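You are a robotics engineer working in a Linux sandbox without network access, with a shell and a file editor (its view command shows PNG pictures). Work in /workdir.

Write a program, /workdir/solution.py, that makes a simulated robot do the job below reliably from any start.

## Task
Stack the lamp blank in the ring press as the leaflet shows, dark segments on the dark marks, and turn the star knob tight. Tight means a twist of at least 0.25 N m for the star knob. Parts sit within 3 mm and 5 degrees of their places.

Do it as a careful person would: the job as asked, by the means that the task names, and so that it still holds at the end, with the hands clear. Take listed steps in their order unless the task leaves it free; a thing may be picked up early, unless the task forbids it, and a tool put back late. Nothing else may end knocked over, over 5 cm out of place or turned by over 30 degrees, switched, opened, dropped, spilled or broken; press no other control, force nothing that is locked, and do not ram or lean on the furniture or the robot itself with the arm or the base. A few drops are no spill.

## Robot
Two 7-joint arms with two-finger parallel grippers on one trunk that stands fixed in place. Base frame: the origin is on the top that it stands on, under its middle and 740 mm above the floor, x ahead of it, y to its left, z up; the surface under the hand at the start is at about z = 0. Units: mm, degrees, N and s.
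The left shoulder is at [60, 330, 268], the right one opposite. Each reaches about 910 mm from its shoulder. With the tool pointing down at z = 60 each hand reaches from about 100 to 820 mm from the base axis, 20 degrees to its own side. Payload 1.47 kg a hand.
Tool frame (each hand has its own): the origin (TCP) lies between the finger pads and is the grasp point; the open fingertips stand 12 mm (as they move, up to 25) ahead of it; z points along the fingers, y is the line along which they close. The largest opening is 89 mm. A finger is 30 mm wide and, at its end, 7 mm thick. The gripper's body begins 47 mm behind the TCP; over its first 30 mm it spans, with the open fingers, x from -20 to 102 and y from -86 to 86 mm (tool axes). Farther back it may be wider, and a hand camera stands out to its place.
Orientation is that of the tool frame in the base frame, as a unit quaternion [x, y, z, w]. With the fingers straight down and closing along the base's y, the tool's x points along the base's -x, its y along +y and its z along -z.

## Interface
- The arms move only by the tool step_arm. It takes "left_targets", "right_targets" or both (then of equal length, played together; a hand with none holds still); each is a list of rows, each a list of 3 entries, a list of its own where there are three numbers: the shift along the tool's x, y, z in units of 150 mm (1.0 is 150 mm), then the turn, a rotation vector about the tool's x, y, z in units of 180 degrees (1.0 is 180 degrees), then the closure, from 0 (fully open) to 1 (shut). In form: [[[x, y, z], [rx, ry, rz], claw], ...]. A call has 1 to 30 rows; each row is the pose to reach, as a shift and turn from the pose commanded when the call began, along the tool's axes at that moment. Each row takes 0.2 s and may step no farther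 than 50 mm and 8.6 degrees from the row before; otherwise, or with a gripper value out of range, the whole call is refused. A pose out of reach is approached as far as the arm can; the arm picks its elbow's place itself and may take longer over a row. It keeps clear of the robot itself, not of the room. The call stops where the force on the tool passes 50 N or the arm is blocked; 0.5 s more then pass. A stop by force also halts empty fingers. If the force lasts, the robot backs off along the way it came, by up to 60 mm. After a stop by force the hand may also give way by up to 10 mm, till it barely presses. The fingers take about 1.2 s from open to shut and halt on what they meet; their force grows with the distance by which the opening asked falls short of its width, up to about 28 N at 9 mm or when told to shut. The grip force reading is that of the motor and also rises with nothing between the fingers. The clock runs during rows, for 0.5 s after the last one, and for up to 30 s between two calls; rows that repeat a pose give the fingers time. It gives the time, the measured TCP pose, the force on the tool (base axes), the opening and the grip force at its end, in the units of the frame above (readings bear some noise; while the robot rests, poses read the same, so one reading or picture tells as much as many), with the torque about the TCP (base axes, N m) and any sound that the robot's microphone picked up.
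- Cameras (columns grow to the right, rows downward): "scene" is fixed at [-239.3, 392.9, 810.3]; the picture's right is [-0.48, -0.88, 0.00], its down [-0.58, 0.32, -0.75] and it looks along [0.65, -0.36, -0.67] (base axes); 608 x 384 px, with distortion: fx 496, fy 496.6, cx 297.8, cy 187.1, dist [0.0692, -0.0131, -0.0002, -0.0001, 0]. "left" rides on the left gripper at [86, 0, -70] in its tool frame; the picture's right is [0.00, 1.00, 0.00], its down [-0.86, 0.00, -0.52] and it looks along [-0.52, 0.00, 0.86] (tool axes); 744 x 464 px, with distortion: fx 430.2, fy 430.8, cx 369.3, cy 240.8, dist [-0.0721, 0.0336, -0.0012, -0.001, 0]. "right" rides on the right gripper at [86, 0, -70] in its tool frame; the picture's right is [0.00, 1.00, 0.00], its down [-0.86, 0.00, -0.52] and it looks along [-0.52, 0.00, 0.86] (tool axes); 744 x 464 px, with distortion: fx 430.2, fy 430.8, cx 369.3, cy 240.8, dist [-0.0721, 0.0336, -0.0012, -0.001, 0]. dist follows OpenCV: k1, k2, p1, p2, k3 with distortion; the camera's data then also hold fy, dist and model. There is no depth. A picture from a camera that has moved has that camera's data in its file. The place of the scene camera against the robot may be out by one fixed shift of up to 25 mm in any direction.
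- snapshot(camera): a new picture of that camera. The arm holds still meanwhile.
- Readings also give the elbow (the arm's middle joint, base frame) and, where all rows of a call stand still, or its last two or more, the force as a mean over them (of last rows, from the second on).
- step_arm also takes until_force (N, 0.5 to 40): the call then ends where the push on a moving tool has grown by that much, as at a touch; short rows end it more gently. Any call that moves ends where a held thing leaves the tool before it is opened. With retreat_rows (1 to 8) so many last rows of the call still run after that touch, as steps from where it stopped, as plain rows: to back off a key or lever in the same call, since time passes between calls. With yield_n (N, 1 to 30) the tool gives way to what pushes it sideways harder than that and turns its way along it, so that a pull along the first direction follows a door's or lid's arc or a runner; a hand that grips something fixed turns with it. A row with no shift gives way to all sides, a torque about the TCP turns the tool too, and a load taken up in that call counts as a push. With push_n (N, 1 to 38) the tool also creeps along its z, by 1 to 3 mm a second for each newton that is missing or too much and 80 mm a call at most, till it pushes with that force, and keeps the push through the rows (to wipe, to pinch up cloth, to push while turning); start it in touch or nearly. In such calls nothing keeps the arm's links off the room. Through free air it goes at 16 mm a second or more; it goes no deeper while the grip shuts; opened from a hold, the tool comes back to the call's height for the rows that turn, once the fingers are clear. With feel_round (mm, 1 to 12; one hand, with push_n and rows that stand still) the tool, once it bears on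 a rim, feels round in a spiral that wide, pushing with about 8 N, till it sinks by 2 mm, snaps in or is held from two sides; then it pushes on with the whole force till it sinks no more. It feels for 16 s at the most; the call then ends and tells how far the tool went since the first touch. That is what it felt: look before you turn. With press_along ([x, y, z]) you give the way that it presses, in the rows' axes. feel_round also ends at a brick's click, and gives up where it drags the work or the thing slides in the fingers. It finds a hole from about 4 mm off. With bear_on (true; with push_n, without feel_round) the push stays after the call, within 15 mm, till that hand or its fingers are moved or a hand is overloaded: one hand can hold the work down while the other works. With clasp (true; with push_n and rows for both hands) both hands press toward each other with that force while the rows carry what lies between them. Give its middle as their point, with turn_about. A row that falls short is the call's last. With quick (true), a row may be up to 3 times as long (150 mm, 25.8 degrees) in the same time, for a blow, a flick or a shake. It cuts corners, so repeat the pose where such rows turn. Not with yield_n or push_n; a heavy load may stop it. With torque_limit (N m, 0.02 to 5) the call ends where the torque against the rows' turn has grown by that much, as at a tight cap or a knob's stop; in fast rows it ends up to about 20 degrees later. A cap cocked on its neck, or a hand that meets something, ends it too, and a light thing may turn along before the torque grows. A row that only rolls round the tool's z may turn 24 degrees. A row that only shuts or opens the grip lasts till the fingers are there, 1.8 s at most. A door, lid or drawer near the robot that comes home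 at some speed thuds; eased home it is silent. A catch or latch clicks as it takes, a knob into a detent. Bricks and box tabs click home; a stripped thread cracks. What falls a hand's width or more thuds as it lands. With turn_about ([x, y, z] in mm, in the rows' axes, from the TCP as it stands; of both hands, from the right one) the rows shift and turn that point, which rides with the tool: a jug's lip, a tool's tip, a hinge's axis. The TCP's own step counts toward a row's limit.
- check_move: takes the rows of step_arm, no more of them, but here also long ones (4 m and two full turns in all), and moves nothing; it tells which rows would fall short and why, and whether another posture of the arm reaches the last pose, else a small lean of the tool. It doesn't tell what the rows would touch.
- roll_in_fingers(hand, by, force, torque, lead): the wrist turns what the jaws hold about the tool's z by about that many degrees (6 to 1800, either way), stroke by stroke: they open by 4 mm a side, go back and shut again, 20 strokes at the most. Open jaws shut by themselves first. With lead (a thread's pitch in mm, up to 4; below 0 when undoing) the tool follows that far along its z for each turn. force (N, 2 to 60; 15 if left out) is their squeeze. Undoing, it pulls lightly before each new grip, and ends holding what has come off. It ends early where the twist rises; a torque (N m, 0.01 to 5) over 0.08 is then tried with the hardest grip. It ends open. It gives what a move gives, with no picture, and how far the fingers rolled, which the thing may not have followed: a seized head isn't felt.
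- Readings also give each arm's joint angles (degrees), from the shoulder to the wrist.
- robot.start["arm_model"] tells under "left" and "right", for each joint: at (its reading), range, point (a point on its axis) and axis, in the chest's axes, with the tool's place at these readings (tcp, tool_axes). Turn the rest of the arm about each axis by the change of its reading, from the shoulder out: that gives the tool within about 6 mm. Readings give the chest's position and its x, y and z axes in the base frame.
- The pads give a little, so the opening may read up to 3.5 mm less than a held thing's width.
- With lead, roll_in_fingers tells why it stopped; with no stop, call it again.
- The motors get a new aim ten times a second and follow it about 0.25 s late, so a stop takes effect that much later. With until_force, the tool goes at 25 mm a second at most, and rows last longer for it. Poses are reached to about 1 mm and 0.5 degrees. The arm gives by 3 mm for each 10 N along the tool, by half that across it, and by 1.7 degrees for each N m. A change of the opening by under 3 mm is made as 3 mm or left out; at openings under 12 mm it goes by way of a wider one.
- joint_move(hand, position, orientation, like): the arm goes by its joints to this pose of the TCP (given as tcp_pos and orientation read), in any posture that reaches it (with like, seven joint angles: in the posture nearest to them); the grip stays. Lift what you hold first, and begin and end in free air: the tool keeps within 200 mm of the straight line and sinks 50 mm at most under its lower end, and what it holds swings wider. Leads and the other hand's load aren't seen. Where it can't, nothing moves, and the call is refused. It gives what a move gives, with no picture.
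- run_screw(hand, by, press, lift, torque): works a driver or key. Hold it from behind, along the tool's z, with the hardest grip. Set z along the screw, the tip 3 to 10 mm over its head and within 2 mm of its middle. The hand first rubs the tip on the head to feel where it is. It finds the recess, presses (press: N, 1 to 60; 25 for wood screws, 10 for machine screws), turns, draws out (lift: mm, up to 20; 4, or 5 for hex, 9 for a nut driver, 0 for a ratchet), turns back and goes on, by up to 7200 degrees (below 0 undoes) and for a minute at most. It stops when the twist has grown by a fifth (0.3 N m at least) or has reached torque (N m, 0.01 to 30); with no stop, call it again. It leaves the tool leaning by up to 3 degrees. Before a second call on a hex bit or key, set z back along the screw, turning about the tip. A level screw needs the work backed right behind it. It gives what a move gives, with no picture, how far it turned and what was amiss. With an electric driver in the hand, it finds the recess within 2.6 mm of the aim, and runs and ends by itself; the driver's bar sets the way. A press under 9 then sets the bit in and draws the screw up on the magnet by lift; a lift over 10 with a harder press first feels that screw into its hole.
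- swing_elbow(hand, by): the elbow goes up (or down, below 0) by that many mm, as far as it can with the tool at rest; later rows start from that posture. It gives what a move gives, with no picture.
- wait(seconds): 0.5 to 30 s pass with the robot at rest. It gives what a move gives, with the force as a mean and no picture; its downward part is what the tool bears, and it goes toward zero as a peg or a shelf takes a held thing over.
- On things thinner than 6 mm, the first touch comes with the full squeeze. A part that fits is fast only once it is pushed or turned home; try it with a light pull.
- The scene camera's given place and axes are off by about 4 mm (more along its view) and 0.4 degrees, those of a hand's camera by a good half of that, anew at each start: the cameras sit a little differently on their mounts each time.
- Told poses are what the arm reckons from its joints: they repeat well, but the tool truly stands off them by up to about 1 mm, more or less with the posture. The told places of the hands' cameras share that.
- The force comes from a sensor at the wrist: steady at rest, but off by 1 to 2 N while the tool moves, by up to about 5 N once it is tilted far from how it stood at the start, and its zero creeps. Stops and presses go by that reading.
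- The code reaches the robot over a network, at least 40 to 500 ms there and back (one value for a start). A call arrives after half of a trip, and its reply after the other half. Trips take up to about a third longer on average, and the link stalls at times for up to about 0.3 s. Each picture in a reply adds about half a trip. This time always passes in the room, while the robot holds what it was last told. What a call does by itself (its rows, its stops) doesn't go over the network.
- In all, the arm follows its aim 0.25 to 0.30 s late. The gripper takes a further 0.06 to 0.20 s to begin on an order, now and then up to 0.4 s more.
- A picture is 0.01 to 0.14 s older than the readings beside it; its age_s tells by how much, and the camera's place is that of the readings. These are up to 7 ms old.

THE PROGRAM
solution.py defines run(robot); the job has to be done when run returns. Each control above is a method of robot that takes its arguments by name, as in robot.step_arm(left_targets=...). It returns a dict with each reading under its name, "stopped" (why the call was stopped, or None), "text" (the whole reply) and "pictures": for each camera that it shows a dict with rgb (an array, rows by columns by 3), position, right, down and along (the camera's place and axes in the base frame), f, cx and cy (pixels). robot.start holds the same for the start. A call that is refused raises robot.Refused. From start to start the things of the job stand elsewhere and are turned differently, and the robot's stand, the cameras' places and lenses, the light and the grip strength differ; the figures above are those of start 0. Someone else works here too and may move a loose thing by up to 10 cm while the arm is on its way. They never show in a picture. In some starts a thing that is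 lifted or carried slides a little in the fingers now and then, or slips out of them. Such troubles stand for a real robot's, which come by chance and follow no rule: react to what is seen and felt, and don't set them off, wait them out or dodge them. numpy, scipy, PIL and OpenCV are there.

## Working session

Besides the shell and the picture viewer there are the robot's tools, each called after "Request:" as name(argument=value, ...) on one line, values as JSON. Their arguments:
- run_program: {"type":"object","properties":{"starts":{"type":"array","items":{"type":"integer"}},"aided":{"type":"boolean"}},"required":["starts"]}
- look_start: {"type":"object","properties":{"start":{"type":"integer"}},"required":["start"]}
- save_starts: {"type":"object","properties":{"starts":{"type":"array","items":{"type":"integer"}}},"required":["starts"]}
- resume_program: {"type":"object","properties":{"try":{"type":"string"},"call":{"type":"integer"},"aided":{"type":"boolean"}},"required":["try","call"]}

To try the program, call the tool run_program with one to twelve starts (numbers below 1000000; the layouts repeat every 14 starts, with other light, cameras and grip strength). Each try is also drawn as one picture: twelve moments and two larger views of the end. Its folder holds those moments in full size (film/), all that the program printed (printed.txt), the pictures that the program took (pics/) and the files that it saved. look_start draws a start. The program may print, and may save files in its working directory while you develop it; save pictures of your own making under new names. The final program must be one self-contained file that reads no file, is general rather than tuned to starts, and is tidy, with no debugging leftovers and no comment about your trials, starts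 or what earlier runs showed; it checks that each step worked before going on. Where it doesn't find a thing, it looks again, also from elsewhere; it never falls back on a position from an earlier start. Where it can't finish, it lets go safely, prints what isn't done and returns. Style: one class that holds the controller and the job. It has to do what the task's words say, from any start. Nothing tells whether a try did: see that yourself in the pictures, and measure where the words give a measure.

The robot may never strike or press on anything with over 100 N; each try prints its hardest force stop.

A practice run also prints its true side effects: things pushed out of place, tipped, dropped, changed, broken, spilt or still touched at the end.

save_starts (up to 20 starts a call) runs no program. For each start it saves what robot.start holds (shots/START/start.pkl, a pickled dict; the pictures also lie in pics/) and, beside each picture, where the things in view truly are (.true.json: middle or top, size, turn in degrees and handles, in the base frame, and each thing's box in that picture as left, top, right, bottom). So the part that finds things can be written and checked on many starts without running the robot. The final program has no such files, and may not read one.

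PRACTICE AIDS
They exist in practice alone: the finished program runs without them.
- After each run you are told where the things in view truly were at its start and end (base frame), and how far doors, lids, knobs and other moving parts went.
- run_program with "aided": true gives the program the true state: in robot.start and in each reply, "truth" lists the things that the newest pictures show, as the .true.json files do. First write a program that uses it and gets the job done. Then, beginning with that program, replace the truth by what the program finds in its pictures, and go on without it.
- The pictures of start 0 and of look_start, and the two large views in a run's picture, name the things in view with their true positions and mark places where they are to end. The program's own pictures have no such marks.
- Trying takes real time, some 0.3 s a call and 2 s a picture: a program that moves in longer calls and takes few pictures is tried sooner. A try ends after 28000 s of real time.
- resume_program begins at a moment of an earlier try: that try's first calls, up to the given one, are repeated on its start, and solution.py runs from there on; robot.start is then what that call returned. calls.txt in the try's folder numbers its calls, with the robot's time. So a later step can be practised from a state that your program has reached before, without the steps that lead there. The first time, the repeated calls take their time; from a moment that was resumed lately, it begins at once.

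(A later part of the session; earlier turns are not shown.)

```bash
cd /workdir; head -c 29000 src/g_work.py
```

```text
    # ------------------------------------------------------------ looking

    def look(self, hand, picture=None):
        """A new view from a hand's camera, with balanced colours and the robot masked out."""
        view = make_view(picture or self.robot.snapshot(camera=hand)['pictures'][hand], hand, self.tool(hand))
        view.frame = view.told @ twist_pose(self.mounts[hand])
        view.rgb /= self.grey[hand]
        hide_robot(view, *({one: reading(one) for one in HANDS} for reading in (self.joints, self.tool, self.opening)))
        return view

    def look_round(self):
        """Four views from each hand; only the last joint turns, since the room isn't known yet."""
        views = []
        for hand in HANDS:
            joints = self.joints(hand)
            views.append(self.look(hand))
            for roll in sorted(wrap(joints[6] + np.array([90, 180, 270])), key=lambda angle: abs(angle - joints[6])):
                self.swing(hand, np.r_[joints[:6], np.clip(roll, -155, 155)])
                views.append(self.look(hand))
            grey = table_grey(views[-4:])
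            self.grey[hand] = self.grey[hand] * grey
            for view in views[-4:]:
                view.rgb /= grey
        return views

    def survey(self):
        """Finds the press, calibrates the cameras on it, and finds the leaflet, the walls and the parts.
        Tells whether the press was found."""
        for _ in range(3):
            views = self.look_round()
            press = find_press(views)
            if press is not None:
                break
            for hand in HANDS:
                self.slide(hand, raised(self.tool(hand), 60), until_force=8)
        else:
            return False
        masks = [mask_without(view, press_solids(press)[2:]) for view in views]
        press, self.mounts = fit_mounts(views, masks, press, self.opening('left'))
        self.press = raised(press, -press[2, 3])
        self.card = find_card(views, [mask_without(view, press_solids(self.press)) for view in views])
        masks = [mask_without(view, press_solids(self.press) + self.card_bodies(), 6) for view in views]
        self.sides = find_table(views, masks, self.press)
        self.places = self.open_places()
        self.unseen = 1.0 * (self.places[:, 2] < PLATE_TOP)
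        self.take_stock(views)
        return True

    def open_places(self):
        """A grid over all of the table and the press where a part could lie."""
        points, (plate, _, rod) = level_grid(self.press, 900, 30, 10).reshape(-1, 3), press_solids(self.press)
        points[gap_to(plate, points) < 12, 2] = 70
        bodies = [solid(rod.frame, rod.half, 30)] + self.card_bodies() + FIXTURES
        room = np.min([gap_to(body, points) for body in bodies] + [inside_table(self.press, self.sides, points)], 0)
        reach = np.min([norm(points[:, :2] - SHOULDER[hand][:2]) for hand in HANDS], 0)
        return points[(room > 12) & (reach < 900)]

    def take_stock(self, views):
        """Brings the list of loose parts up to date with what some views show."""
        hidden = press_solids(self.press) + self.stack_bodies() + self.card_bodies()
        masks = [table_mask(view, mask_without(view, hidden, 3), self.press, self.sides) for view in views]
        if self.held:
            blank_part(views, masks, self.held.kind, self.tool(self.held.hand) @ self.held.frame, 12)
        probes = self.places[:, None] + box_corners((-22, -22, -10), (22, 22, 16))
        for view, mask in zip(views, masks):
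            shown = ramp((sample(mask, project(view, probes)) > 0).mean(1), 0.6, 0.9)
            self.unseen *= 1 - shown * sureness(view.frame[:3, 3], self.places)
        for part in sorted(self.loose, key=lambda part: norm(part.frame[:3, 3] - views[0].frame[:3, 3])):
            self.check_part(part, views[0], masks[0])
            if any(part is other for other in self.loose):
                blank_part(views, masks, part.kind, part.frame, 4)
        for part in find_parts(views, masks):
            if all(apart(part.frame, other.frame) > 28 for other in self.loose):
                part.seen_from, part.seen_in = min(norm(view.frame[:3, 3] - part.frame[:3, 3]) for view in views), views[0].told
                self.loose.append(part)

    def check_part(self, part, view, mask):
        """Corrects a loose part's place by a view, or forgets the part if the view shows that it is gone."""
        shown, distance = share_shown(view, mask, part.kind, part.frame), norm(view.frame[:3, 3] - part.frame[:3, 3])
        if shown > 0.45 and distance < 520 and on_table(part.frame):
            found = find_again(view, mask, part)
            if found and (distance < max(part.seen_from, 260) or apart(found.frame, part.frame) > 6):
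                part.frame, part.seen_from, part.seen_in = found.frame, distance, view.told
            elif not found and shown > 0.9 and distance < 400:
                self.forget(part)

    def forget(self, part):
        self.loose = without(self.loose, part)
        self.suspect(part.frame[:3, 3], 170)

    def suspect(self, place, radius):
        """Marks the table round a place as to be looked at again."""
        self.unseen = np.maximum(self.unseen, 20 * np.exp(-2 * norm(self.places[:, :2] - place[:2]) / (0.6 * radius)))

    def doubt_surplus(self):
        """Where a kind has more parts than it should, one was mistaken: the least sure one is to be found anew."""
        for kind in KINDS:
            parts = [part for part in self.loose if part.kind == kind]
            if len(parts) > self.missing().count(kind):
                part = max(parts, key=lambda part: part.seen_from)
                if part.seen_from > 380 or self.random.random() < 0.4:
                    self.forget(part)

    def search(self, kind):
        """Takes the look that is likeliest to show a missing part, by what hasn't been seen well of the table.
        While a part is astray, one that seems to lie flat is examined too."""
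        self.doubt_surplus()
        odds = self.unseen * np.exp(-(norm(self.places - self.press[:3, 3]) / 500) ** 2)
        crowd, targets = np.exp(-(norm(self.places[:, None] - self.places) / 120) ** 2) @ odds, []
        for _ in range(4):
            targets.append(self.places[crowd.argmax()])
            crowd *= norm(self.places - targets[-1]) > 220
        tools = [viewing_pose(target, yaw, lean, 330) for target in targets for lean in (5, 31, 55)
                 for yaw in np.arange(self.random.uniform(0, 30), 360, 30)]
        shown = np.array([in_sight(tool, self.places, self.screens()) for tool in tools])
        index, view = self.look_from(tools, 500 * (1 - shown @ odds / (shown @ odds).max()))
        self.unseen *= 1 - 0.6 * shown[np.argmax(shown @ odds) if view is None else index]
        if view is None:
            return
        known = list(self.loose)
        self.take_stock([view])
        fresh = [part for part in without(self.loose, *known) if part.kind == kind]
        if self.astray or not fresh:
            self.loose = without(self.loose, *fresh)
            found = self.examine(kind, [view])
            self.astray = 0 if found else max(self.astray - 1, 0)
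            for part in [found] if found else fresh:
                self.note(part)

    def screens(self):
        """The solids that may hide a place."""
        return FIXTURES + self.card_bodies() + self.stack_bodies()

    def look_aside(self, target, views, distance=270):
        """A view of a place from another side than those of some views, or None."""
        tools = [viewing_pose(target, yaw, lean, distance) for lean in (-8, 10, 55)
                 for yaw in np.arange(self.random.uniform(0, 20), 360, 20)]
        tolls = np.array([600 * (in_sight(tool, target[None], self.screens())[0] == 0) for tool in tools], float)
        sights = np.array([carry(tool, CAMERA_PLACE) - target for tool in tools]) / distance
        for view in views:
            sight = view.frame[:3, 3] - target
            tolls += 400 * np.exp(-(norm(sights - sight / norm(sight)) / 0.55) ** 2)
        return self.look_from(tools, tolls)[1]

    def examine(self, kind, views):
        """Looks in some views for a part that may lie any way, on anything; a likely one is looked at from three
        sides in all. Gives the part, or None."""
        views, centre = list(views), on_level(views[0], [views[0].centre], 20)[0]
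        while True:
            masks = [table_mask(view, mask_without(view, press_solids(self.press)[2:] + self.card_bodies(), 3),
                                self.press, self.sides) for view in views]
            frame, score = find_stray(views, masks, kind, self.blocks(), centre, self.random)
            if score < 0.22 + 0.04 * len(views):
                return None
            centre = carry(frame, (0, 0, KINDS[kind].height / 2))
            part = Record(kind=kind, frame=frame, seen_from=300, seen_in=None)
            part.frame = min(like_poses(part, 360), key=tilt_of)
            view = None if len(views) == 3 or on_table(part.frame) and score > 0.8 else self.look_aside(centre, views)
            if view is None:
                return part
            views.append(view)

    def note(self, part):
        """Adds a part to the stack if it lies in a free seat, else to the loose ones."""
        for seat in self.seats(part.kind) if part.kind != 'star knob' else ():
            if min(moved_by(frame, seat) for frame in like_poses(part, 2)) < 4.5:
                return self.stack.append(Record(kind=part.kind, frame=seat))
        if on_table(part.frame):
            part.frame = flat_pose(*part.frame[:2, 3], yaw_of(part.frame))
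        self.loose.append(part)

    def inspect(self, segments, views):
        """Makes sure that stacked segments lie in their seats, from up to three sides. One that doesn't is loose again."""
        def doubted():
            masks = [mask_without(view, press_solids(self.press)[2:]) for view in views]
            return [part for part in segments if not any(lies_at(*seen, part.kind, part.frame) for seen in zip(views, masks))]

        for _ in range(3 - len(views)):
            segments = doubted()
            view = segments and self.look_aside(np.mean([part.frame[:3, 3] for part in segments], 0) + (0, 0, 26), views)
            views = views + [view] * bool(view)
        for part in doubted() if views else ():
            self.stack = without(self.stack, part)
            self.note(self.examine(part.kind, views[::-1]) or part)

    def look_from(self, tools, tolls):
        """Looks with either hand from the best of some tool poses. Gives its index and the view, or None for both."""
        plans = []
        for hand in HANDS:
            options = self.approaches(hand, [[tool] for tool in tools], self.opening(hand), [], tolls=tolls)
            if options:
                sights = np.array([carry(tools[k], CAMERA_PLACE + np.outer(range(90, 331, 40), CAMERA_AXIS)) for k in options.index])
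                gaps = norm(sights[:, :, None] - arm_balls(hand, options.joints)[:, None]) - ARM_BALLS[:, 4]
                options.cost += 3 * np.maximum(60 - gaps.min((1, 2)), 0)
                plans.append(((options.cost + TRAVEL_COST * joint_distance(options.joints, self.joints(hand))).min(), hand, options))
        for _, hand, options in sorted(plans, key=lambda plan: plan[0]):
            index = self.travel(hand, options)
            if index is not None:
                return options.index[index], self.look(hand)
        return None, None

    # ------------------------------------------------------------ handling parts

    def holds(self):
        return 0.91 * self.held.width < self.opening(self.held.hand) < self.held.width + 3

    def touch_down(self, hand, goal, force=4.0, beyond=3.5):
        """Lowers the tool to somewhat beyond a pose, the last of the way slowly, till it touches.
        Gives how far above the pose it stopped."""
        if self.tool(hand)[2, 3] < goal[2, 3] + 13 or self.slide(hand, raised(goal, 11), step=4, until_force=force + 4):
            self.slide(hand, raised(goal, -beyond), step=1.2, until_force=force)
        return self.tool(hand)[2, 3] - goal[2, 3]

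    def feel_round(self, hand, width):
        """Lets the held part, which bears on a rim, feel for its way down."""
        rows = [[[0, 0, 0], [0, 0, 0], self.closure[hand]]] * 5
        self.state = self.robot.step_arm(**{hand + '_targets': rows}, push_n=8, feel_round=width,
                                         press_along=list(-self.tool(hand)[2, :3]))

    def lift_to(self, hand, z):
        self.slide(hand, raised(self.tool(hand), z - self.tool(hand)[2, 3]), step=12)

    def pick(self, plan):
        """Takes a part as planned, after a last look at it; tells whether the hand holds it."""
        hand, part, grip = plan.hand, plan.part, plan.grip
        self.set_jaws(hand, grip.width + plan.play)
        index = self.travel(hand, plan)
        if index is None:
            return False
        away = np.subtract(*plan.ways[plan.index[index]])[:3, 3]
        view = self.look(hand)
        self.take_stock([view])
        if on_table(part.frame) and part.seen_in is not view.told:
            self.forget(part)
            return False
        hover = self.tool(hand)
        tool = min((frame @ grip.tool for frame in like_poses(part, 2)), key=lambda tool: turn_between(tool, hover))
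        bodies = self.neighbours(part) + self.stack_bodies()
        if apart(shifted(tool, away), hover) > 18 or turn_between(tool, hover) > 14 or hand_gap(
                [hover, shifted(tool, 0.65 * away), tool], hand_points(self.opening(hand)), bodies) < 1:
            return False
        posture = self.joints(hand)
        self.slide(hand, shifted(tool, 0.65 * away))
        if self.slide(hand, tool, step=4, until_force=6):
            self.set_jaws(hand, 0)
            self.held = load_of(hand, part.kind, grip)
            self.held.frame[::2, 3] = (inverse(self.tool(hand)) @ tool @ self.held.frame)[::2, 3]
            self.held.first = self.held.frame
        self.loose = without(self.loose, part)
        if not (self.held and self.holds()):
            self.lose(hand, grip.width + plan.play)
            self.mishaps.append((hand, posture))
        self.slide(hand, shifted(tool, away), step=12)
        return self.held is not None and self.check_hold() is not None

    def check_hold(self):
        """Looks how the held part lies in the fingers. Gives the view, or None if the part is gone."""
        if not self.holds():
            return self.lose(self.held.hand)
        view = self.look(self.held.hand)
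        frame = fit_hold(view, self.held.kind, self.held.frame) if tilt_of(self.held.rest) < 1 else None
        self.held.frame = self.held.frame if frame is None else frame
        return view

    def lose(self, hand, opening=60):
        """Notes that the part which a hand should hold is astray near it; the next few looks are for that part."""
        self.held, self.astray = None, 4
        self.suspect(self.tool(hand)[:3, 3], 200)
        self.set_jaws(hand, opening)

    def sight_press(self, view):
        """The press as a near view shows it, which is what counts for a part seen in the same view.
        The mean of these sightings becomes the press's known place."""
        mask = mask_without(view, press_solids(self.press)[2:])
        blank_part([view], [mask], self.held.kind, self.tool(self.held.hand) @ self.held.frame, 6)
        for part in self.stack:
            blank_part([view], [mask], part.kind, part.frame, 5)
        frame, share, count = fit_edges([view], [mask], press_edges(), self.press, ON_TABLE_NEAR, (8, 6, 4, 3, 2, 2))
        if share < 0.5 or count < 25:
            return self.press
        self.sightings.append(frame[:2, 3])
        self.press = flat_pose(*np.median(self.sightings, 0), yaw_of(self.press))
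        return frame

    def aim(self, over):
        """Holds the part at a pose and looks, until its hold is known. Gives the last view, or None if it is gone."""
        for _ in range(3):
            hold = self.held.frame
            self.slide(self.held.hand, over @ inverse(hold))
            view = self.check_hold()
            if view is None or moved_by(hold, self.held.frame) < 3:
                break
        return view

    def seat_segment(self, over_fence, seat):
        """Touches the fence with the held segment, then lowers it into the pocket; it has to sink by the fence's height."""
        hand, rim = self.held.hand, FENCE_TOP - PLATE_TOP
        outside, inside = (raised(frame, seat[2, 3] - frame[2, 3]) @ inverse(self.held.frame) for frame in (over_fence, seat))
        self.slide(hand, raised(outside, 32))
        level = self.touch_down(hand, raised(outside, rim), 3, rim + 3.5)
        if not -4.8 < level < 8:
            return level < 0
        self.slide(hand, raised(outside, level + rim + 3), raised(inside, level + rim + 3), step=1.5, until_force=8)
        if self.touch_down(hand, raised(inside, level)) > 3 and self.state['stopped']:
            self.feel_round(hand, 3)
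        return self.tool(hand)[2, 3] < inside[2, 3] + level + 3

    def find_rod(self, seat, depth):
        """Lowers the held part till the rod stands that deep in its hole; tells whether it does."""
        hand = self.held.hand
        tip = raised(seat, ROD_TOP - seat[2, 3]) @ inverse(self.held.frame)
        self.slide(hand, raised(tip, 7))
        if not self.slide(hand, raised(tip, -depth - 3), step=1.2, until_force=3):
            self.feel_round(hand, 4)
        return self.tool(hand)[2, 3] < tip[2, 3] - depth

    def thread_on(self, seat):
        """Puts the held part over the rod and lowers it onto the stack."""
        hand = self.held.hand
        if not self.find_rod(seat, 5):
            return False
        z = (seat @ inverse(self.held.frame))[2, 3]
        for _ in range(3):
            if self.touch_down(hand, raised(self.tool(hand), z - self.tool(hand)[2, 3])) < 3.5:
                return True
            self.feel_round(hand, 2)
        return False

    def screw_on(self, seat):
        """Starts the held knob on the rod with one stroke; tells whether it then withstands a light pull."""
        hand = self.held.hand
        self.roll(hand, -STROKE / 2 - self.wound(hand))
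        knob = self.tool(hand) @ self.held.frame
        tip = shifted(self.tool(hand), (*seat[:2, 3], ROD_TOP) - knob[:3, 3])
        self.slide(hand, raised(tip, 7))
        if self.touch_down(hand, raised(tip, -4), 3) > 2.7:
            self.feel_round(hand, 4)
        if abs(self.tool(hand)[2, 3] - tip[2, 3] + 2.5) > 5:
            return False
        self.roll(hand, STROKE, push_n=4)
        z = self.tool(hand)[2, 3]
        self.slide(hand, raised(self.tool(hand), 11), step=0.8, until_force=4)
        return self.tool(hand)[2, 3] < z + 4

    def new_stroke(self, hand, place):
        """Lets go of the knob, winds the hand back by whole faces of the knob and grips again at a place."""
        self.set_jaws(hand, KINDS['star knob'].width + 12)
        self.roll(hand, -30 * round((STROKE / 2 + self.wound(hand)) / 30))
        self.slide(hand, pose(place, tool_axes(yaw_of(self.tool(hand)) + 180)))
        self.set_jaws(hand, 0)

    def tighten(self, hand):
        """Runs the knob down the rod stroke by stroke, and turns it till it resists well over the twist asked.
        Tells whether it does."""
        self.held, place, twists = None, self.tool(hand)[:3, 3], [0.55, 0.55, 0.45, 0.45, 0.35]
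        for _ in range(20):
            self.new_stroke(hand, place)
            start = self.wound(hand)
            self.roll(hand, STROKE, torque_limit=0.15)
            place[2] -= THREAD_PITCH * (self.wound(hand) - start) / 360
            if self.state['stopped'] and twists:
                self.new_stroke(hand, place)
                self.state = self.robot.roll_in_fingers(hand=hand, by=90, torque=twists.pop(0), lead=THREAD_PITCH)
                if 'twist' in (self.state['stopped'] or ''):
                    return True
        return False

    def let_go(self, hand, width, z):
        """Opens the fingers and lifts them to a height."""
        self.held = None
        self.set_jaws(hand, width + 12)
        self.lift_to(hand, z)

    def carry_to(self, spot):
        """Carries the held part over a spot or, with none given, over a seat. Gives its way down from there, or None."""
        options = self.plan_put(self.held, spot)
        index = options and self.travel(self.held.hand, options)
        if not self.holds():
            self.lose(self.held.hand)
        return None if index is None or not self.held else options.ways[options.index[index]]

    def put_in(self):
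        """Takes the held part to its seat; if it doesn't go in, it is still held."""
        hand, kind = self.held.hand, self.held.kind
        way = self.carry_to(None)
        if way is None:
            return
        back, posture, way = self.tool(hand), self.joints(hand), inverse(self.press) @ np.array(way)
        if kind == 'star knob':
            self.make_way(hand, np.array([np.r_[posture[:6], roll] for roll in (-100, 0, 100)]))
        for _ in range(3):
            view = self.aim(self.press @ way[1])
            if view is None or moved_by(self.held.first, self.held.frame) > (5 if kind == 'star knob' else 12):
                break
            height, seat = self.tool(hand)[2, 3], levelled(self.press @ way[-1])
            if 'segment' in kind:
                fitted = self.seat_segment(*self.sight_press(view) @ way[[2, -1]])
            else:
                fitted = self.screw_on(seat) if kind == 'star knob' else self.thread_on(seat)
            if fitted and self.holds():
                return self.leave_seated(levelled(self.press @ way[-1]), height, back)
            self.lift_to(hand, height)
        else:
            self.mishaps.append((hand, posture))
        self.slide(hand, pose(back[:3, 3], self.tool(hand)[:3, :3]))

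    def leave_seated(self, seat, height, back):
        """Lets go of a seated part, lifts the hand to a height and takes it back. The knob is turned tight first;
        a segment is inspected afterwards, and with the last one all of them are."""
        held, hand = self.held, self.held.hand
        if held.kind == 'star knob':
            self.tight = self.tighten(hand)
        self.let_go(hand, held.width, height)
        self.stack.append(Record(kind=held.kind, frame=seat))
        self.mishaps, view = [], self.look(hand) if 'segment' in held.kind else None
        self.slide(hand, pose(back[:3, 3], self.tool(hand)[:3, :3]))
        if view:
            self.inspect(self.stack if len(self.stack) == 8 else self.stack[-1:], [view])

    def set_down(self, first=None):
        """Puts the held part on the table: at the spot given, else at the first free one that the arm gets to."""
        held, hand = self.held, self.held.hand
        for spot in [first] * (first is not None) + self.spots(held, [hand], hand):
            way = self.carry_to(spot)
            view = way and self.check_hold()
            if not self.held:
                return
            if view:
                self.take_stock([view])
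                if hand_gap(way[-1:], part_points(held.kind), self.neighbours()) > 4:
                    break
        height, lowest = self.tool(hand)[2, 3], carry(self.tool(hand) @ held.frame, part_points(held.kind))[:, 2].min()
        self.touch_down(hand, raised(self.tool(hand), -lowest), beyond=16)
        frame = self.tool(hand) @ held.frame
        self.let_go(hand, held.width, height)
        if tilt_of(frame) > 20:
            return self.lose(hand)
        self.loose.append(Record(kind=held.kind, frame=flat_pose(*frame[:2, 3], yaw_of(frame)), seen_from=300, seen_in=None))

    # ------------------------------------------------------------ a leaflet that has fallen over the work

    def sight_card(self):
        """Looks from two sides where the leaflet lies."""
        target, views = carry(self.card @ inverse(TENT), TENT_ROOM.frame[:3, 3]), []
        for _ in range(2):
            views += filter(None, [self.look_aside(target, views, 480)])
        masks = [mask_without(view, press_solids(self.press) + self.stack_bodies()) for view in views]
        found = find_card(views, masks) if views else None
        self.card = self.card if found is None else found
        return views

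    def move_card(self, spots):
        """Takes the leaflet by a side edge to the best of some spots; tells whether it lies at one of them."""
        plan = self.plan_card(spots)
        if plan is None:
            return False
        hand, tool = plan.hand, self.card @ plan.grip.tool
        self.set_jaws(hand, CARD_JAWS)
        if self.travel(hand, plan) is None:
            return False
        if self.slide(hand, tool, step=4, until_force=5):
            self.set_jaws(hand, 0)
            self.held = load_of(hand, 'leaflet', plan.grip)
        if self.held and self.holds():
            self.card = None
            self.slide(hand, raised(tool, HOVER), step=5)
            index = self.travel(hand, plan.put)
            if index is None:
                self.travel(hand, self.approaches(hand, [[raised(tool, HOVER)]], 0, []))
            self.touch_down(hand, tool if index is None else plan.ways[plan.put.index[index]][1], beyond=8)
            self.card = self.tool(hand) @ self.held.frame
        self.held = None
        self.set_jaws(hand, CARD_JAWS)
        self.slide(hand, card_way(self.tool(hand))[0], step=12)
        self.sight_card()
        return min(moved_by(self.card, spot @ TENT) for spot, _ in spots) < 20

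    def park_card(self):
        """Moves a leaflet that lies pitched to where it covers little, and looks at what lay under it."""
        if self.card is None or tilt_of(self.card) < 45:
            return
        was = self.card @ inverse(TENT)
        self.card_home = was if self.card_home is None else self.card_home
        any(self.move_card(self.card_spots()) for _ in range(3))
        view = self.look_aside(carry(was, TENT_ROOM.frame[:3, 3] * (1, 1, 0)), [], 400)
        if view:
            self.take_stock([view])

    def return_card(self):
        """Puts a leaflet that was moved back as it lay, but just clear of the stack; tells whether it lies so."""
        if self.card_home is None:
            return True
        spots = [(shifted(self.card_home, (x, y, 0)), 0) for x, y in np.vstack([circle(20, 12), (0, 0)])]
        spot = max(spots, key=lambda spot: min(gap_to(TENT_ROOM, carry(inverse(spot[0]), self.press[:3, 3])), 120))
        return moved_by(self.card, spot[0] @ TENT) < 20 or any(self.move_card([spot]) for _ in range(3))

    # ------------------------------------------------------------ the whole job

    def missing(self):
        """The kinds of the parts that aren't stacked yet, in their order."""
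        stacked = [part.kind for part in self.stack]
        return [kind for k, kind in enumerate(ORDER) if ORDER[:k].count(kind) >= stacked.count(kind)]

    def next_part(self):
        """One try at the part that comes next: a look for it, a move to a better spot, or the move into the press."""
        kind = self.missing()[0]
        parts = [part for part in self.loose if part.kind == kind and not self.astray]
        parts = [part for part in parts if not on_table(part.frame)] or parts
        plan = self.plan_transfer(parts) if parts else None
        if plan is None:
            for part in parts:
                self.forget(part)
            return self.search(kind)
        if self.pick(plan) and plan.spot is None:
            self.put_in()
        if self.held:
            self.set_down(plan.spot)
            if kind == 'shoulder disc' and plan.spot is None:
                self.inspect(self.stack, [])

    def build(self):
        """Stacks part after part, till all are in or one has had too many tries."""
        most, tries = 0, 0
        while self.missing() and tries < 30:
            if tries % 10 == 9 or not (tries or most):
                self.park_card()
            self.next_part()
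            most, tries = max(most, len(self.stack)), (tries + 1) * (len(self.stack) <= most)

    def stand_back(self):
        """Puts down what is still held, puts the leaflet back and takes the hands away from the press."""
        if self.held:
            self.set_down()
        if not self.return_card():
            print('Not done: the leaflet is not back where it lay.')
        rod = carry(self.press, (0, 0, ROD_TOP))
        for hand in HANDS:
            if norm(self.tool(hand)[:3, 3] - rod) < 250:
                rests = self.rests(hand)
                rests.cost += np.maximum(300 - norm(link_frames(hand, rests.joints)[0][:, 6] - rod), 0)
                self.travel(hand, rests)

    def run(self):
        if self.survey():
            try:
                self.build()
            except self.
```

```bash
cd /workdir; tail -c +29001 src/g_work.py
```

```text
robot.Refused as refusal:
                print(f'A move was refused: {refusal}')
            self.stand_back()
        else:
            print('The ring press was not found.')
        if self.missing():
            print(f'Not done: {", ".join(self.missing())} not stacked, and the star knob not turned tight.')
        else:
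            print('Done.' if self.tight else 'Not done: all is stacked, but the star knob is not tight.')


def run(robot):
    LampBlankJob(robot).run()
```

```bash
cd /workdir; cat src/e_plan.py; grep -n "def like_poses" -A14 src/*.py; grep -n "def symmetries" -A6 src/*.py; grep -n "def on_table" -A6 src/*.py; grep -n "def tilt_of" -A5 src/*.py; grep -n "def turn_between" -A4 src/*.py
```

```text
# ---------------------------------------------------------------- keeping clear

HOVER = 62.0
JOINT_WEIGHT = np.array([1.0, 1.2, 0.8, 0.8, 0.45, 0.5, 0.25])
# Between its ends a path keeps off the joints' stops, and the upper arm doesn't lean far back.
VIA_RANGE = np.array([(-163, -55, -163, 9, -163, -83, -163), (163, 106, 163, 169, 163, 166, 163)])
TABLE = solid(pose((0, 0, -500)), (3000, 3000, 500))
CEILING = solid(pose((0, 0, 1350)), (3000, 3000, 500))


def hand_balls(opening):
    """Balls that cover a gripper and its camera, as rows of centre (tool axes) and radius."""
    side = np.array([(0, 24, -126, 42), (3, 27, -75, 42), (0, opening / 2 + 28, -52, 26), (0, opening / 2 + 10, -20, 23),
                     (0, opening / 2 + 5, fingertip(opening) - 12, 20)])
    return np.vstack([side, side * (1, -1, 1, 1), [(-32, 0, -100, 42), (89, 0, -83, 27), (56, 0, -110, 29)]])


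def load_balls(bodies):
    """Balls that cover held solids, which are given in tool axes."""
    rows = []
    for body in bodies:
        half = body.half + (body.radius, body.radius, 0)
        counts = np.ceil(half / 22).astype(int)
        cells = (np.indices(counts).reshape(3, -1).T * 2 + 1 - counts) * half / counts
        cells = cells[gap_to(solid(np.eye(4), body.half, body.radius), cells) < 2]
        rows.append(np.c_[carry(body.frame, cells), np.full(len(cells), 0.8 * norm(half / counts))])
    return np.vstack(rows + [np.zeros((0, 4))])


def hand_points(opening):
    """Points that cover the surface of a gripper and its camera, in tool axes."""
    points = []
    for low, high in finger_boxes(opening) + BODY_BOXES:
        lines = [np.linspace(a, b, int((b - a) / 9) + 2) for a, b in zip(low, high)]
        grid = np.stack(np.meshgrid(*lines), -1).reshape(-1, 3)
        points.append(grid[((grid == low) | (grid == high)).any(1)])
    return np.vstack(points)


def part_points(kind):
    return np.vstack([edges_of(outline, z, 6)[:, :3] for outline, bottom, top in prisms(kind) for z in (bottom, top)]
                     + [at_height(outline, top) for outline, _, top in prisms(kind)])


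def all_balls(hand, joints, carried):
    """Centres and radii of the balls of an arm and of those that it carries."""
    origins, axes = link_frames(hand, joints)
    centres = origins[..., None, 6, :] + np.einsum('...ij,nj->...ni', axes[..., 6, :, :], carried[:, :3])
    return np.concatenate([arm_balls(hand, joints), centres], -2), np.r_[ARM_BALLS[:, 4], carried[:, 3]]


def steadiness(hand, joints):
    """Positive for the postures that joint_move keeps to: with the hand high up, it lifts an elbow that droops."""
    elbow, wrist, tcp = (link_frames(hand, joints)[0][:, 2::2] - SHOULDER[hand]).swapaxes(0, 1)
    along = wrist / norm(wrist)[:, None]
    centre = along * (elbow * along).sum(1)[:, None]
    highest = centre[:, 2] + norm(elbow - centre) * norm(along[:, :2])
    return elbow[:, 2:] - np.minimum(highest - 50, tcp[:, 2] + 60)[:, None]


def make_gauge(hand, keep_off, carried, other=None):
    """A function that tells, for sets of joint angles, by how much each ball is farther than need be from each
    obstacle. keep_off lists (solid, distance); other holds the balls of the other arm."""
    links = np.r_[BALL_LINK, np.full(len(carried), 6)]
    moving = np.arange(len(links)) > 3
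    one, two = np.nonzero((links[:, None] < 2) & (links > 3) | (links[:, None] == 3) & (links == 6))

    def gauge(joints):
        joints = np.atleast_2d(joints)
        centres, radii = all_balls(hand, joints, carried)
        slack = [steadiness(hand, joints), norm(centres[:, one] - centres[:, two]) - radii[one] - radii[two] - 8]
        centres, radii = centres[:, moving], radii[moving]
        slack += [gap_to(body, centres) - radii - distance for body, distance in keep_off]
        if other is not None:
            slack.append((norm(centres[:, :, None] - other[0][3:]) - other[1][3:]).min(2) - radii - 28)
        return np.concatenate(slack, 1)
    return gauge


def joint_distance(one, other):
    return norm((np.asarray(one) - other) * JOINT_WEIGHT)


def nearness(one, other):
    """1 for the same posture, falling to 0 for quite different ones."""
    return np.exp(-(joint_distance(one, other) / 28) ** 2)


def strain(joints):
    """A cost for joints near their stops and for an arm near full stretch."""
    room = np.minimum(joints - JOINT_RANGE[:, 0], JOINT_RANGE[:, 1] - joints)
    return (np.maximum(32 - room, 0) ** 2).sum(-1) / 12 + np.maximum(50 - joints[..., 3], 0) ** 2 / 10


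def find_path(gauge, start, goals, random, rounds=500):
    """Joint angles that lead by straight steps from start to one of the goals, or None.

    What is too near an obstacle at either end may stay that near, but come no nearer.
    """
    floor = np.minimum(0, np.minimum(gauge(start)[0], gauge(goals).min(0)) - 1.5)

    def free_part(a, b):
        line = np.linspace(a, b, int(joint_distance(a, b) / 1.5) + 2)[1:]
        blocked = np.flatnonzero((gauge(line) < floor).any(1))
        return line if len(blocked) == 0 else line[:max(blocked[0] - 1, 0)], len(blocked) == 0

    def grow(tree, target):
        near = tree[int(np.argmin(joint_distance([path[-1] for path in tree], target)))]
        line, whole = free_part(near[-1], target)
        if len(line):
            tree.append(near + [line[-1]])
        return len(line) > 0, whole

    for goal in goals:
        if free_part(start, goal)[1]:
            return [start, goal]
    trees = [[[start]], [[goal] for goal in goals]]
    for k in range(rounds):
        between = start + (goals[random.integers(len(goals))] - start) * random.random()
        target = between + random.normal(size=7) * min(8 + 0.25 * k, 70) / JOINT_WEIGHT ** 0.5
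        one, other = trees[k % 2], trees[1 - k % 2]
        if grow(one, np.clip(target, *VIA_RANGE))[0] and grow(other, one[-1][-1])[1]:
            path = trees[0][-1] + trees[1][-1][-2::-1]
            break
    else:
        return None
    for _ in range(40):
        if len(path) > 2:
            i, j = sorted(random.choice(len(path) - 1, 2, replace=False))
            a, b = (path[n] + (path[n + 1] - path[n]) * random.random() for n in (i, j))
            if free_part(a, b)[1]:
                path = path[:i + 1] + [a, b] + path[j + 1:]
    short = [0]
    while short[-1] < len(path) - 1:
        short.append(next(j for j in range(len(path) - 1, short[-1], -1)
                          if j == short[-1] + 1 or free_part(path[short[-1]], path[j])[1]))
    return [path[n] for n in short]


def lowered(hand, joints, in_tool, z):
    """The nearest posture in which a load hangs level with its foot at z, over the same place; else the same one."""
    load = tool_pose(hand, joints) @ in_tool
    tipping = np.cross(load[:3, 2], (0, 0, 1))
    tool = pose((*load[:2, 3], z), Rotation.from_rotvec(tipping).as_matrix() @ load[:3, :3]) @ inverse(in_tool)
    near = np.vstack([postures(hand, tool, joints[6] + np.arange(-30, 31, 2.0), 12), np.full(7, 1e3)])
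    distances = joint_distance(near, joints)
    return near[distances.argmin()] if distances.min() < 70 else joints


def low_path(hand, gauge, path, in_tool):
    """Bends a path so that its load stays level and low, as far as that leaves the path free."""
    points = [path[0]]
    for start, end in zip(path, path[1:]):
        length = norm(np.diff(link_frames(hand, np.linspace(start, end, 20))[0][:, 6], axis=0)).sum()
        points += list(np.linspace(start, end, int(max(length / 130, joint_distance(start, end) / 45)) + 2)[1:])
    first, last = (tool_pose(hand, joints) @ in_tool for joints in (path[0], path[-1]))
    floor = np.minimum(0, gauge(np.array(points)).min(0) - 3)
    for k in list(range(1, len(points) - 1)) * 2:
        load = tool_pose(hand, points[k]) @ in_tool
        z = max([HOVER + 8] + [end[2, 3] + 40 - apart(load, end) for end in (first, last) if end[2, 3] > 2 * HOVER])
        for height in z + np.array([0, 30, 70, 120]):
            joints = lowered(hand, points[k], in_tool, height) if height < load[2, 3] + 10 else points[k]
            if (gauge(np.linspace(joints, [points[k - 1], points[k + 1]], 12).reshape(-1, 7)) >= floor).all():
                points[k] = joints
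                break
    return points


def hand_gap(tools, points, bodies):
    """The least distance of tool points from solids, on the straight way through some tool poses."""
    cloud = [carry(tools[0], points)]
    for start, end in zip(tools, tools[1:]):
        count = int(norm(end[:3, 3] - start[:3, 3]) / 14) + 1
        cloud += list(np.linspace(carry(start, points), carry(end, points), count + 1)[1:])
    cloud = np.vstack(cloud)
    middle = (cloud.min(0) + cloud.max(0)) / 2
    extent = norm(cloud - middle).max()
    return min([gap_to(body, cloud).min() for body in bodies if gap_to(body, middle) < extent + 20], default=20.0)


# ---------------------------------------------------------------- places to look from

def viewing_pose(target, yaw, lean, distance):
    """A tool pose in which the hand's camera looks at a point from a distance."""
    axes = tool_axes(yaw, lean)
    return pose(target - axes @ (distance * CAMERA_AXIS + CAMERA_PLACE), axes)


def sureness(eye, places):
    """The chance that a part in plain view at each of some places is found."""
    return 0.97 - 0.8 * ramp(norm(places - eye), 400, 900)


def in_sight(tool, places, bodies):
    """For each of some places, the chance that a part there is found from a tool pose, with solids in the way."""
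    eye = carry(tool, CAMERA_PLACE)
    x, y, z = ((places - eye) @ tool[:3, :3] @ turn(1, -31.3)).T
    inside = np.flatnonzero((np.abs(y) < 0.75 * z) & (x < 0.45 * z) & (x > -0.3 * z))
    sights = np.linspace(places[inside], eye, 12)[1:]
    free = np.min([gap_to(body, sights).min(0) for body in bodies], 0) > 12
    return np.isin(np.arange(len(places)), inside[free]) * sureness(eye, places)


# ---------------------------------------------------------------- grips

def make_grip(kind, centre, across, width, lean, depth, short=False):
    """A grip that closes along the direction across, with the pads' lowest corner that deep under the part's top.
    Its tool pose is in the part's frame. The middle of what the pads cover lies at centre; in a short grip only their
    front reaches it. Its doubt is a cost for all that makes it less sure. Where the hand can't lean that far on the
    table, the part is put down on an edge, in the pose rest, and falls flat from there."""
    axes, usual = tool_axes(across - 90, lean), min(KINDS[kind].height - 1.8, 15.5)
    x, back = np.meshgrid(np.linspace(-15, 15, 31), np.arange(41.0))
    pad = np.c_[x.ravel(), 0 * x.ravel(), fingertip(width) - back.ravel()] @ axes.T
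    lowest = pad[pad[:, 2].argmin()]
    covered = pad[np.abs(pad[:, 2] - lowest[2] - depth + 12) < 12]
    middle = lowest - 3 * turn(2, across - 90)[:, 0] if short else (covered.min(0) + covered.max(0)) / 2
    doubt = 1.5 * abs(lean - 36) * (kind != 'star knob' or lean != 0) + 40 * (width > KINDS[kind].width) + 30 * short
    rest = pose(axes=tool_axes(across - 90, np.clip(lean, -25, 63)) @ axes.T)
    doubt += 9 * max(usual - depth, 0) + 2 * max(tilt_of(rest) - 27, 0)
    corners = np.vstack([at_height(outline, bottom) for outline, bottom, _ in prisms(kind)])
    return Record(tool=pose((*(centre - middle[:2]), KINDS[kind].height - depth - lowest[2]), axes), width=width,
                  lean=lean, doubt=doubt, rest=raised(rest, -carry(rest, corners)[:, 2].min()))


def face_grip(kind, lean, later, height):
    """A grip on the flat faces of a segment that stands on its broad side, with the pads down to a height.
    If the hand later leans the other way, it puts the segment on an end, from where the usual grips lay it flat."""
    standing, width = pose((-13, 0, 15), turn(1, 90)), KINDS[kind].height
    tool = inverse(standing) @ make_grip(kind, np.zeros(2), 0, width, lean, width - height).tool
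    rest = pose(axes=tool_axes(-90, later) @ tool_axes(-90, lean).T) @ standing
    return Record(tool=tool, width=width, lean=lean, doubt=140 + 4 * height + 200 * (later == lean),
                  rest=raised(rest, -carry(rest, part_points(kind))[:, 2].min()))


def fitting_grips(kind):
    """The grips with which a part can be put in the press; the hand leans so that it passes the rod."""
    size, middle = KINDS[kind], np.zeros(2)
    if 'segment' in kind:
        return [make_grip(kind, np.array([0, side * aside]), 90 + 90 * side, size.width, lean, depth) for side in (-1, 1)
                for lean, depth, aside in ((36, 15.5, 0), (45, 15.5, 0), (55, 8, 13))]
    if kind == 'star knob':
        return [make_grip(kind, middle, 30, size.width, 0, 16)]
    return [make_grip(kind, middle, 0, size.width, lean, min(size.height - 1.8, 17)) for lean in (41, 50)]


def fetching_grips(kind):
    """All grips that can move a part about the table, the surest first."""
    size = KINDS[kind]
    holds = [(np.zeros(2), across, size.width) for across in ((30, 0) if kind == 'star knob' else (0,))]
    if 'segment' in kind:
        holds = [(np.array(centre), across + half_turn, width) for half_turn in (0, 180) for centre, across, width in
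                 (((0, 0), 0, 30), ((4, 4.6), 67.5, 57.4), ((4, -4.6), 112.5, 57.4), ((13, 0), 90, 62))]
    depths = {min(size.height - 1.8, depth) for depth in (17 if kind == 'shoulder disc' else 20, 13, 7)}
    grips = [make_grip(kind, *hold, lean, depth, short) for hold in holds for lean in (-25, 0, 20, 38, 48, 56, 63, 77, 89)
             for depth in depths for short in (False, True)[:1 + (30 < lean < 70 and depth > 7)]]
    if 'segment' in kind:
        grips += [face_grip(kind, *leans, height) for height in (3, PLATE_TOP + 3)
                  for leans in ((-22, 62), (62, -22), (0, 0), (28, 28), (52, 52))]
    if kind == 'star knob':  # These take it on its rim or upside down.
        grips += [make_grip(kind, *hold, lean, depth) for hold in holds for lean, depth in ((-48, 20), (-89, 20), (150, 51.5))]
    return sorted(grips, key=lambda grip: grip.doubt)


def card_grips():
    """The grips that take the leaflet's face by a side edge, abreast of its centre of weight."""
    face = card_solids(np.eye(4))[0].frame
    return [Record(tool=face @ pose((CARD_FACE / 2 - 75, end * (CARD_WIDTH / 2 - 13), 0),
                                    turn(2, -end * lean) @ turn(0, 90 * end) @ turn(2, roll)), width=2.5, rest=TENT)
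            for end, lean, roll in product((1, -1), (-15, 10, 28, 45), (0, 180))]


def card_way(tool):
    """The tool poses by which a hand comes along its fingers to a grip on the leaflet and lifts it."""
    return [tool @ pose((0, 0, -70)), tool, raised(tool, HOVER)]


def symmetries(kind, step=20):
    """Turns about its own axis that leave a part looking the same."""
    return (0,) if 'segment' in kind else range(0, 360, 60) if kind == 'star knob' else range(0, 360, step)


def like_poses(part, step=20):
    """The poses that a part can be taken to have; for one that stands on edge, either face may count as its top."""
    flipped = part.frame @ pose((0, 0, KINDS[part.kind].height), turn(0, 180))
    frames = [part.frame] + [flipped] * bool(len(prisms(part.kind)) == 1 and tilt_of(flipped) < 130)
    return [frame @ flat_pose(0, 0, yaw) for frame in frames for yaw in symmetries(part.kind, step)]


def load_of(hand, kind, grip):
    """A thing as a hand holds it with a grip; its frame is in tool axes."""
    return Record(hand=hand, kind=kind, frame=inverse(grip.tool), width=grip.width, rest=grip.rest)


def footing(load):
    """The frame, in tool axes, that lies flat on the table when a load is put down."""
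    return load.frame @ inverse(load.rest)


def way_off(tool, slant):
    """The shift that lifts a hand off a part along the pads: straight up, or with a slant also back along the fingers."""
    away = np.array([*(slant * -tool[:2, 2]), 1])
    away -= (away @ tool[:3, 1]) * tool[:3, 1]
    return away * HOVER / max(away[2], 0.6)
src/e_plan.py:284:def like_poses(part, step=20):
src/e_plan.py-285-    """The poses that a part can be taken to have; for one that stands on edge, either face may count as its top."""
src/e_plan.py-286-    flipped = part.frame @ pose((0, 0, KINDS[part.kind].height), turn(0, 180))
src/e_plan.py-287-    frames = [part.frame] + [flipped] * bool(len(prisms(part.kind)) == 1 and tilt_of(flipped) < 130)
src/e_plan.py-288-    return [frame @ flat_pose(0, 0, yaw) for frame in frames for yaw in symmetries(part.kind, step)]
src/e_plan.py-289-
src/e_plan.py-290-
src/e_plan.py-291-def load_of(hand, kind, grip):
src/e_plan.py-292-    """A thing as a hand holds it with a grip; its frame is in tool axes."""
src/e_plan.py-293-    return Record(hand=hand, kind=kind, frame=inverse(grip.tool), width=grip.width, rest=grip.rest)
src/e_plan.py-294-
src/e_plan.py-295-
src/e_plan.py-296-def footing(load):
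src/e_plan.py-297-    """The frame, in tool axes, that lies flat on the table when a load is put down."""
src/e_plan.py-298-    return load.frame @ inverse(load.rest)
src/e_plan.py:279:def symmetries(kind, step=20):
src/e_plan.py-280-    """Turns about its own axis that leave a part looking the same."""
src/e_plan.py-281-    return (0,) if 'segment' in kind else range(0, 360, 60) if kind == 'star knob' else range(0, 360, step)
src/e_plan.py-282-
src/e_plan.py-283-
src/e_plan.py-284-def like_poses(part, step=20):
src/e_plan.py-285-    """The poses that a part can be taken to have; for one that stands on edge, either face may count as its top."""
src/a_geo.py:124:def on_table(frame):
src/a_geo.py-125-    """Whether a part's pose is that of one lying flat on the table."""
src/a_geo.py-126-    return tilt_of(frame) < 5 and frame[2, 3] < 4
src/a_geo.py-127-
src/a_geo.py-128-
src/a_geo.py-129-def turn_between(one, other):
src/a_geo.py-130-    return np.degrees(np.arccos(np.clip(((one[:3, :3] * other[:3, :3]).sum() - 1) / 2, -1, 1)))
src/a_geo.py:120:def tilt_of(frame):
src/a_geo.py-121-    return np.degrees(np.arccos(np.clip(frame[2, 2], -1, 1)))
src/a_geo.py-122-
src/a_geo.py-123-
src/a_geo.py-124-def on_table(frame):
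src/a_geo.py-125-    """Whether a part's pose is that of one lying flat on the table."""
src/a_geo.py:129:def turn_between(one, other):
src/a_geo.py-130-    return np.degrees(np.arccos(np.clip(((one[:3, :3] * other[:3, :3]).sum() - 1) / 2, -1, 1)))
src/a_geo.py-131-
src/a_geo.py-132-
src/a_geo.py-133-def moved_by(one, other):
```

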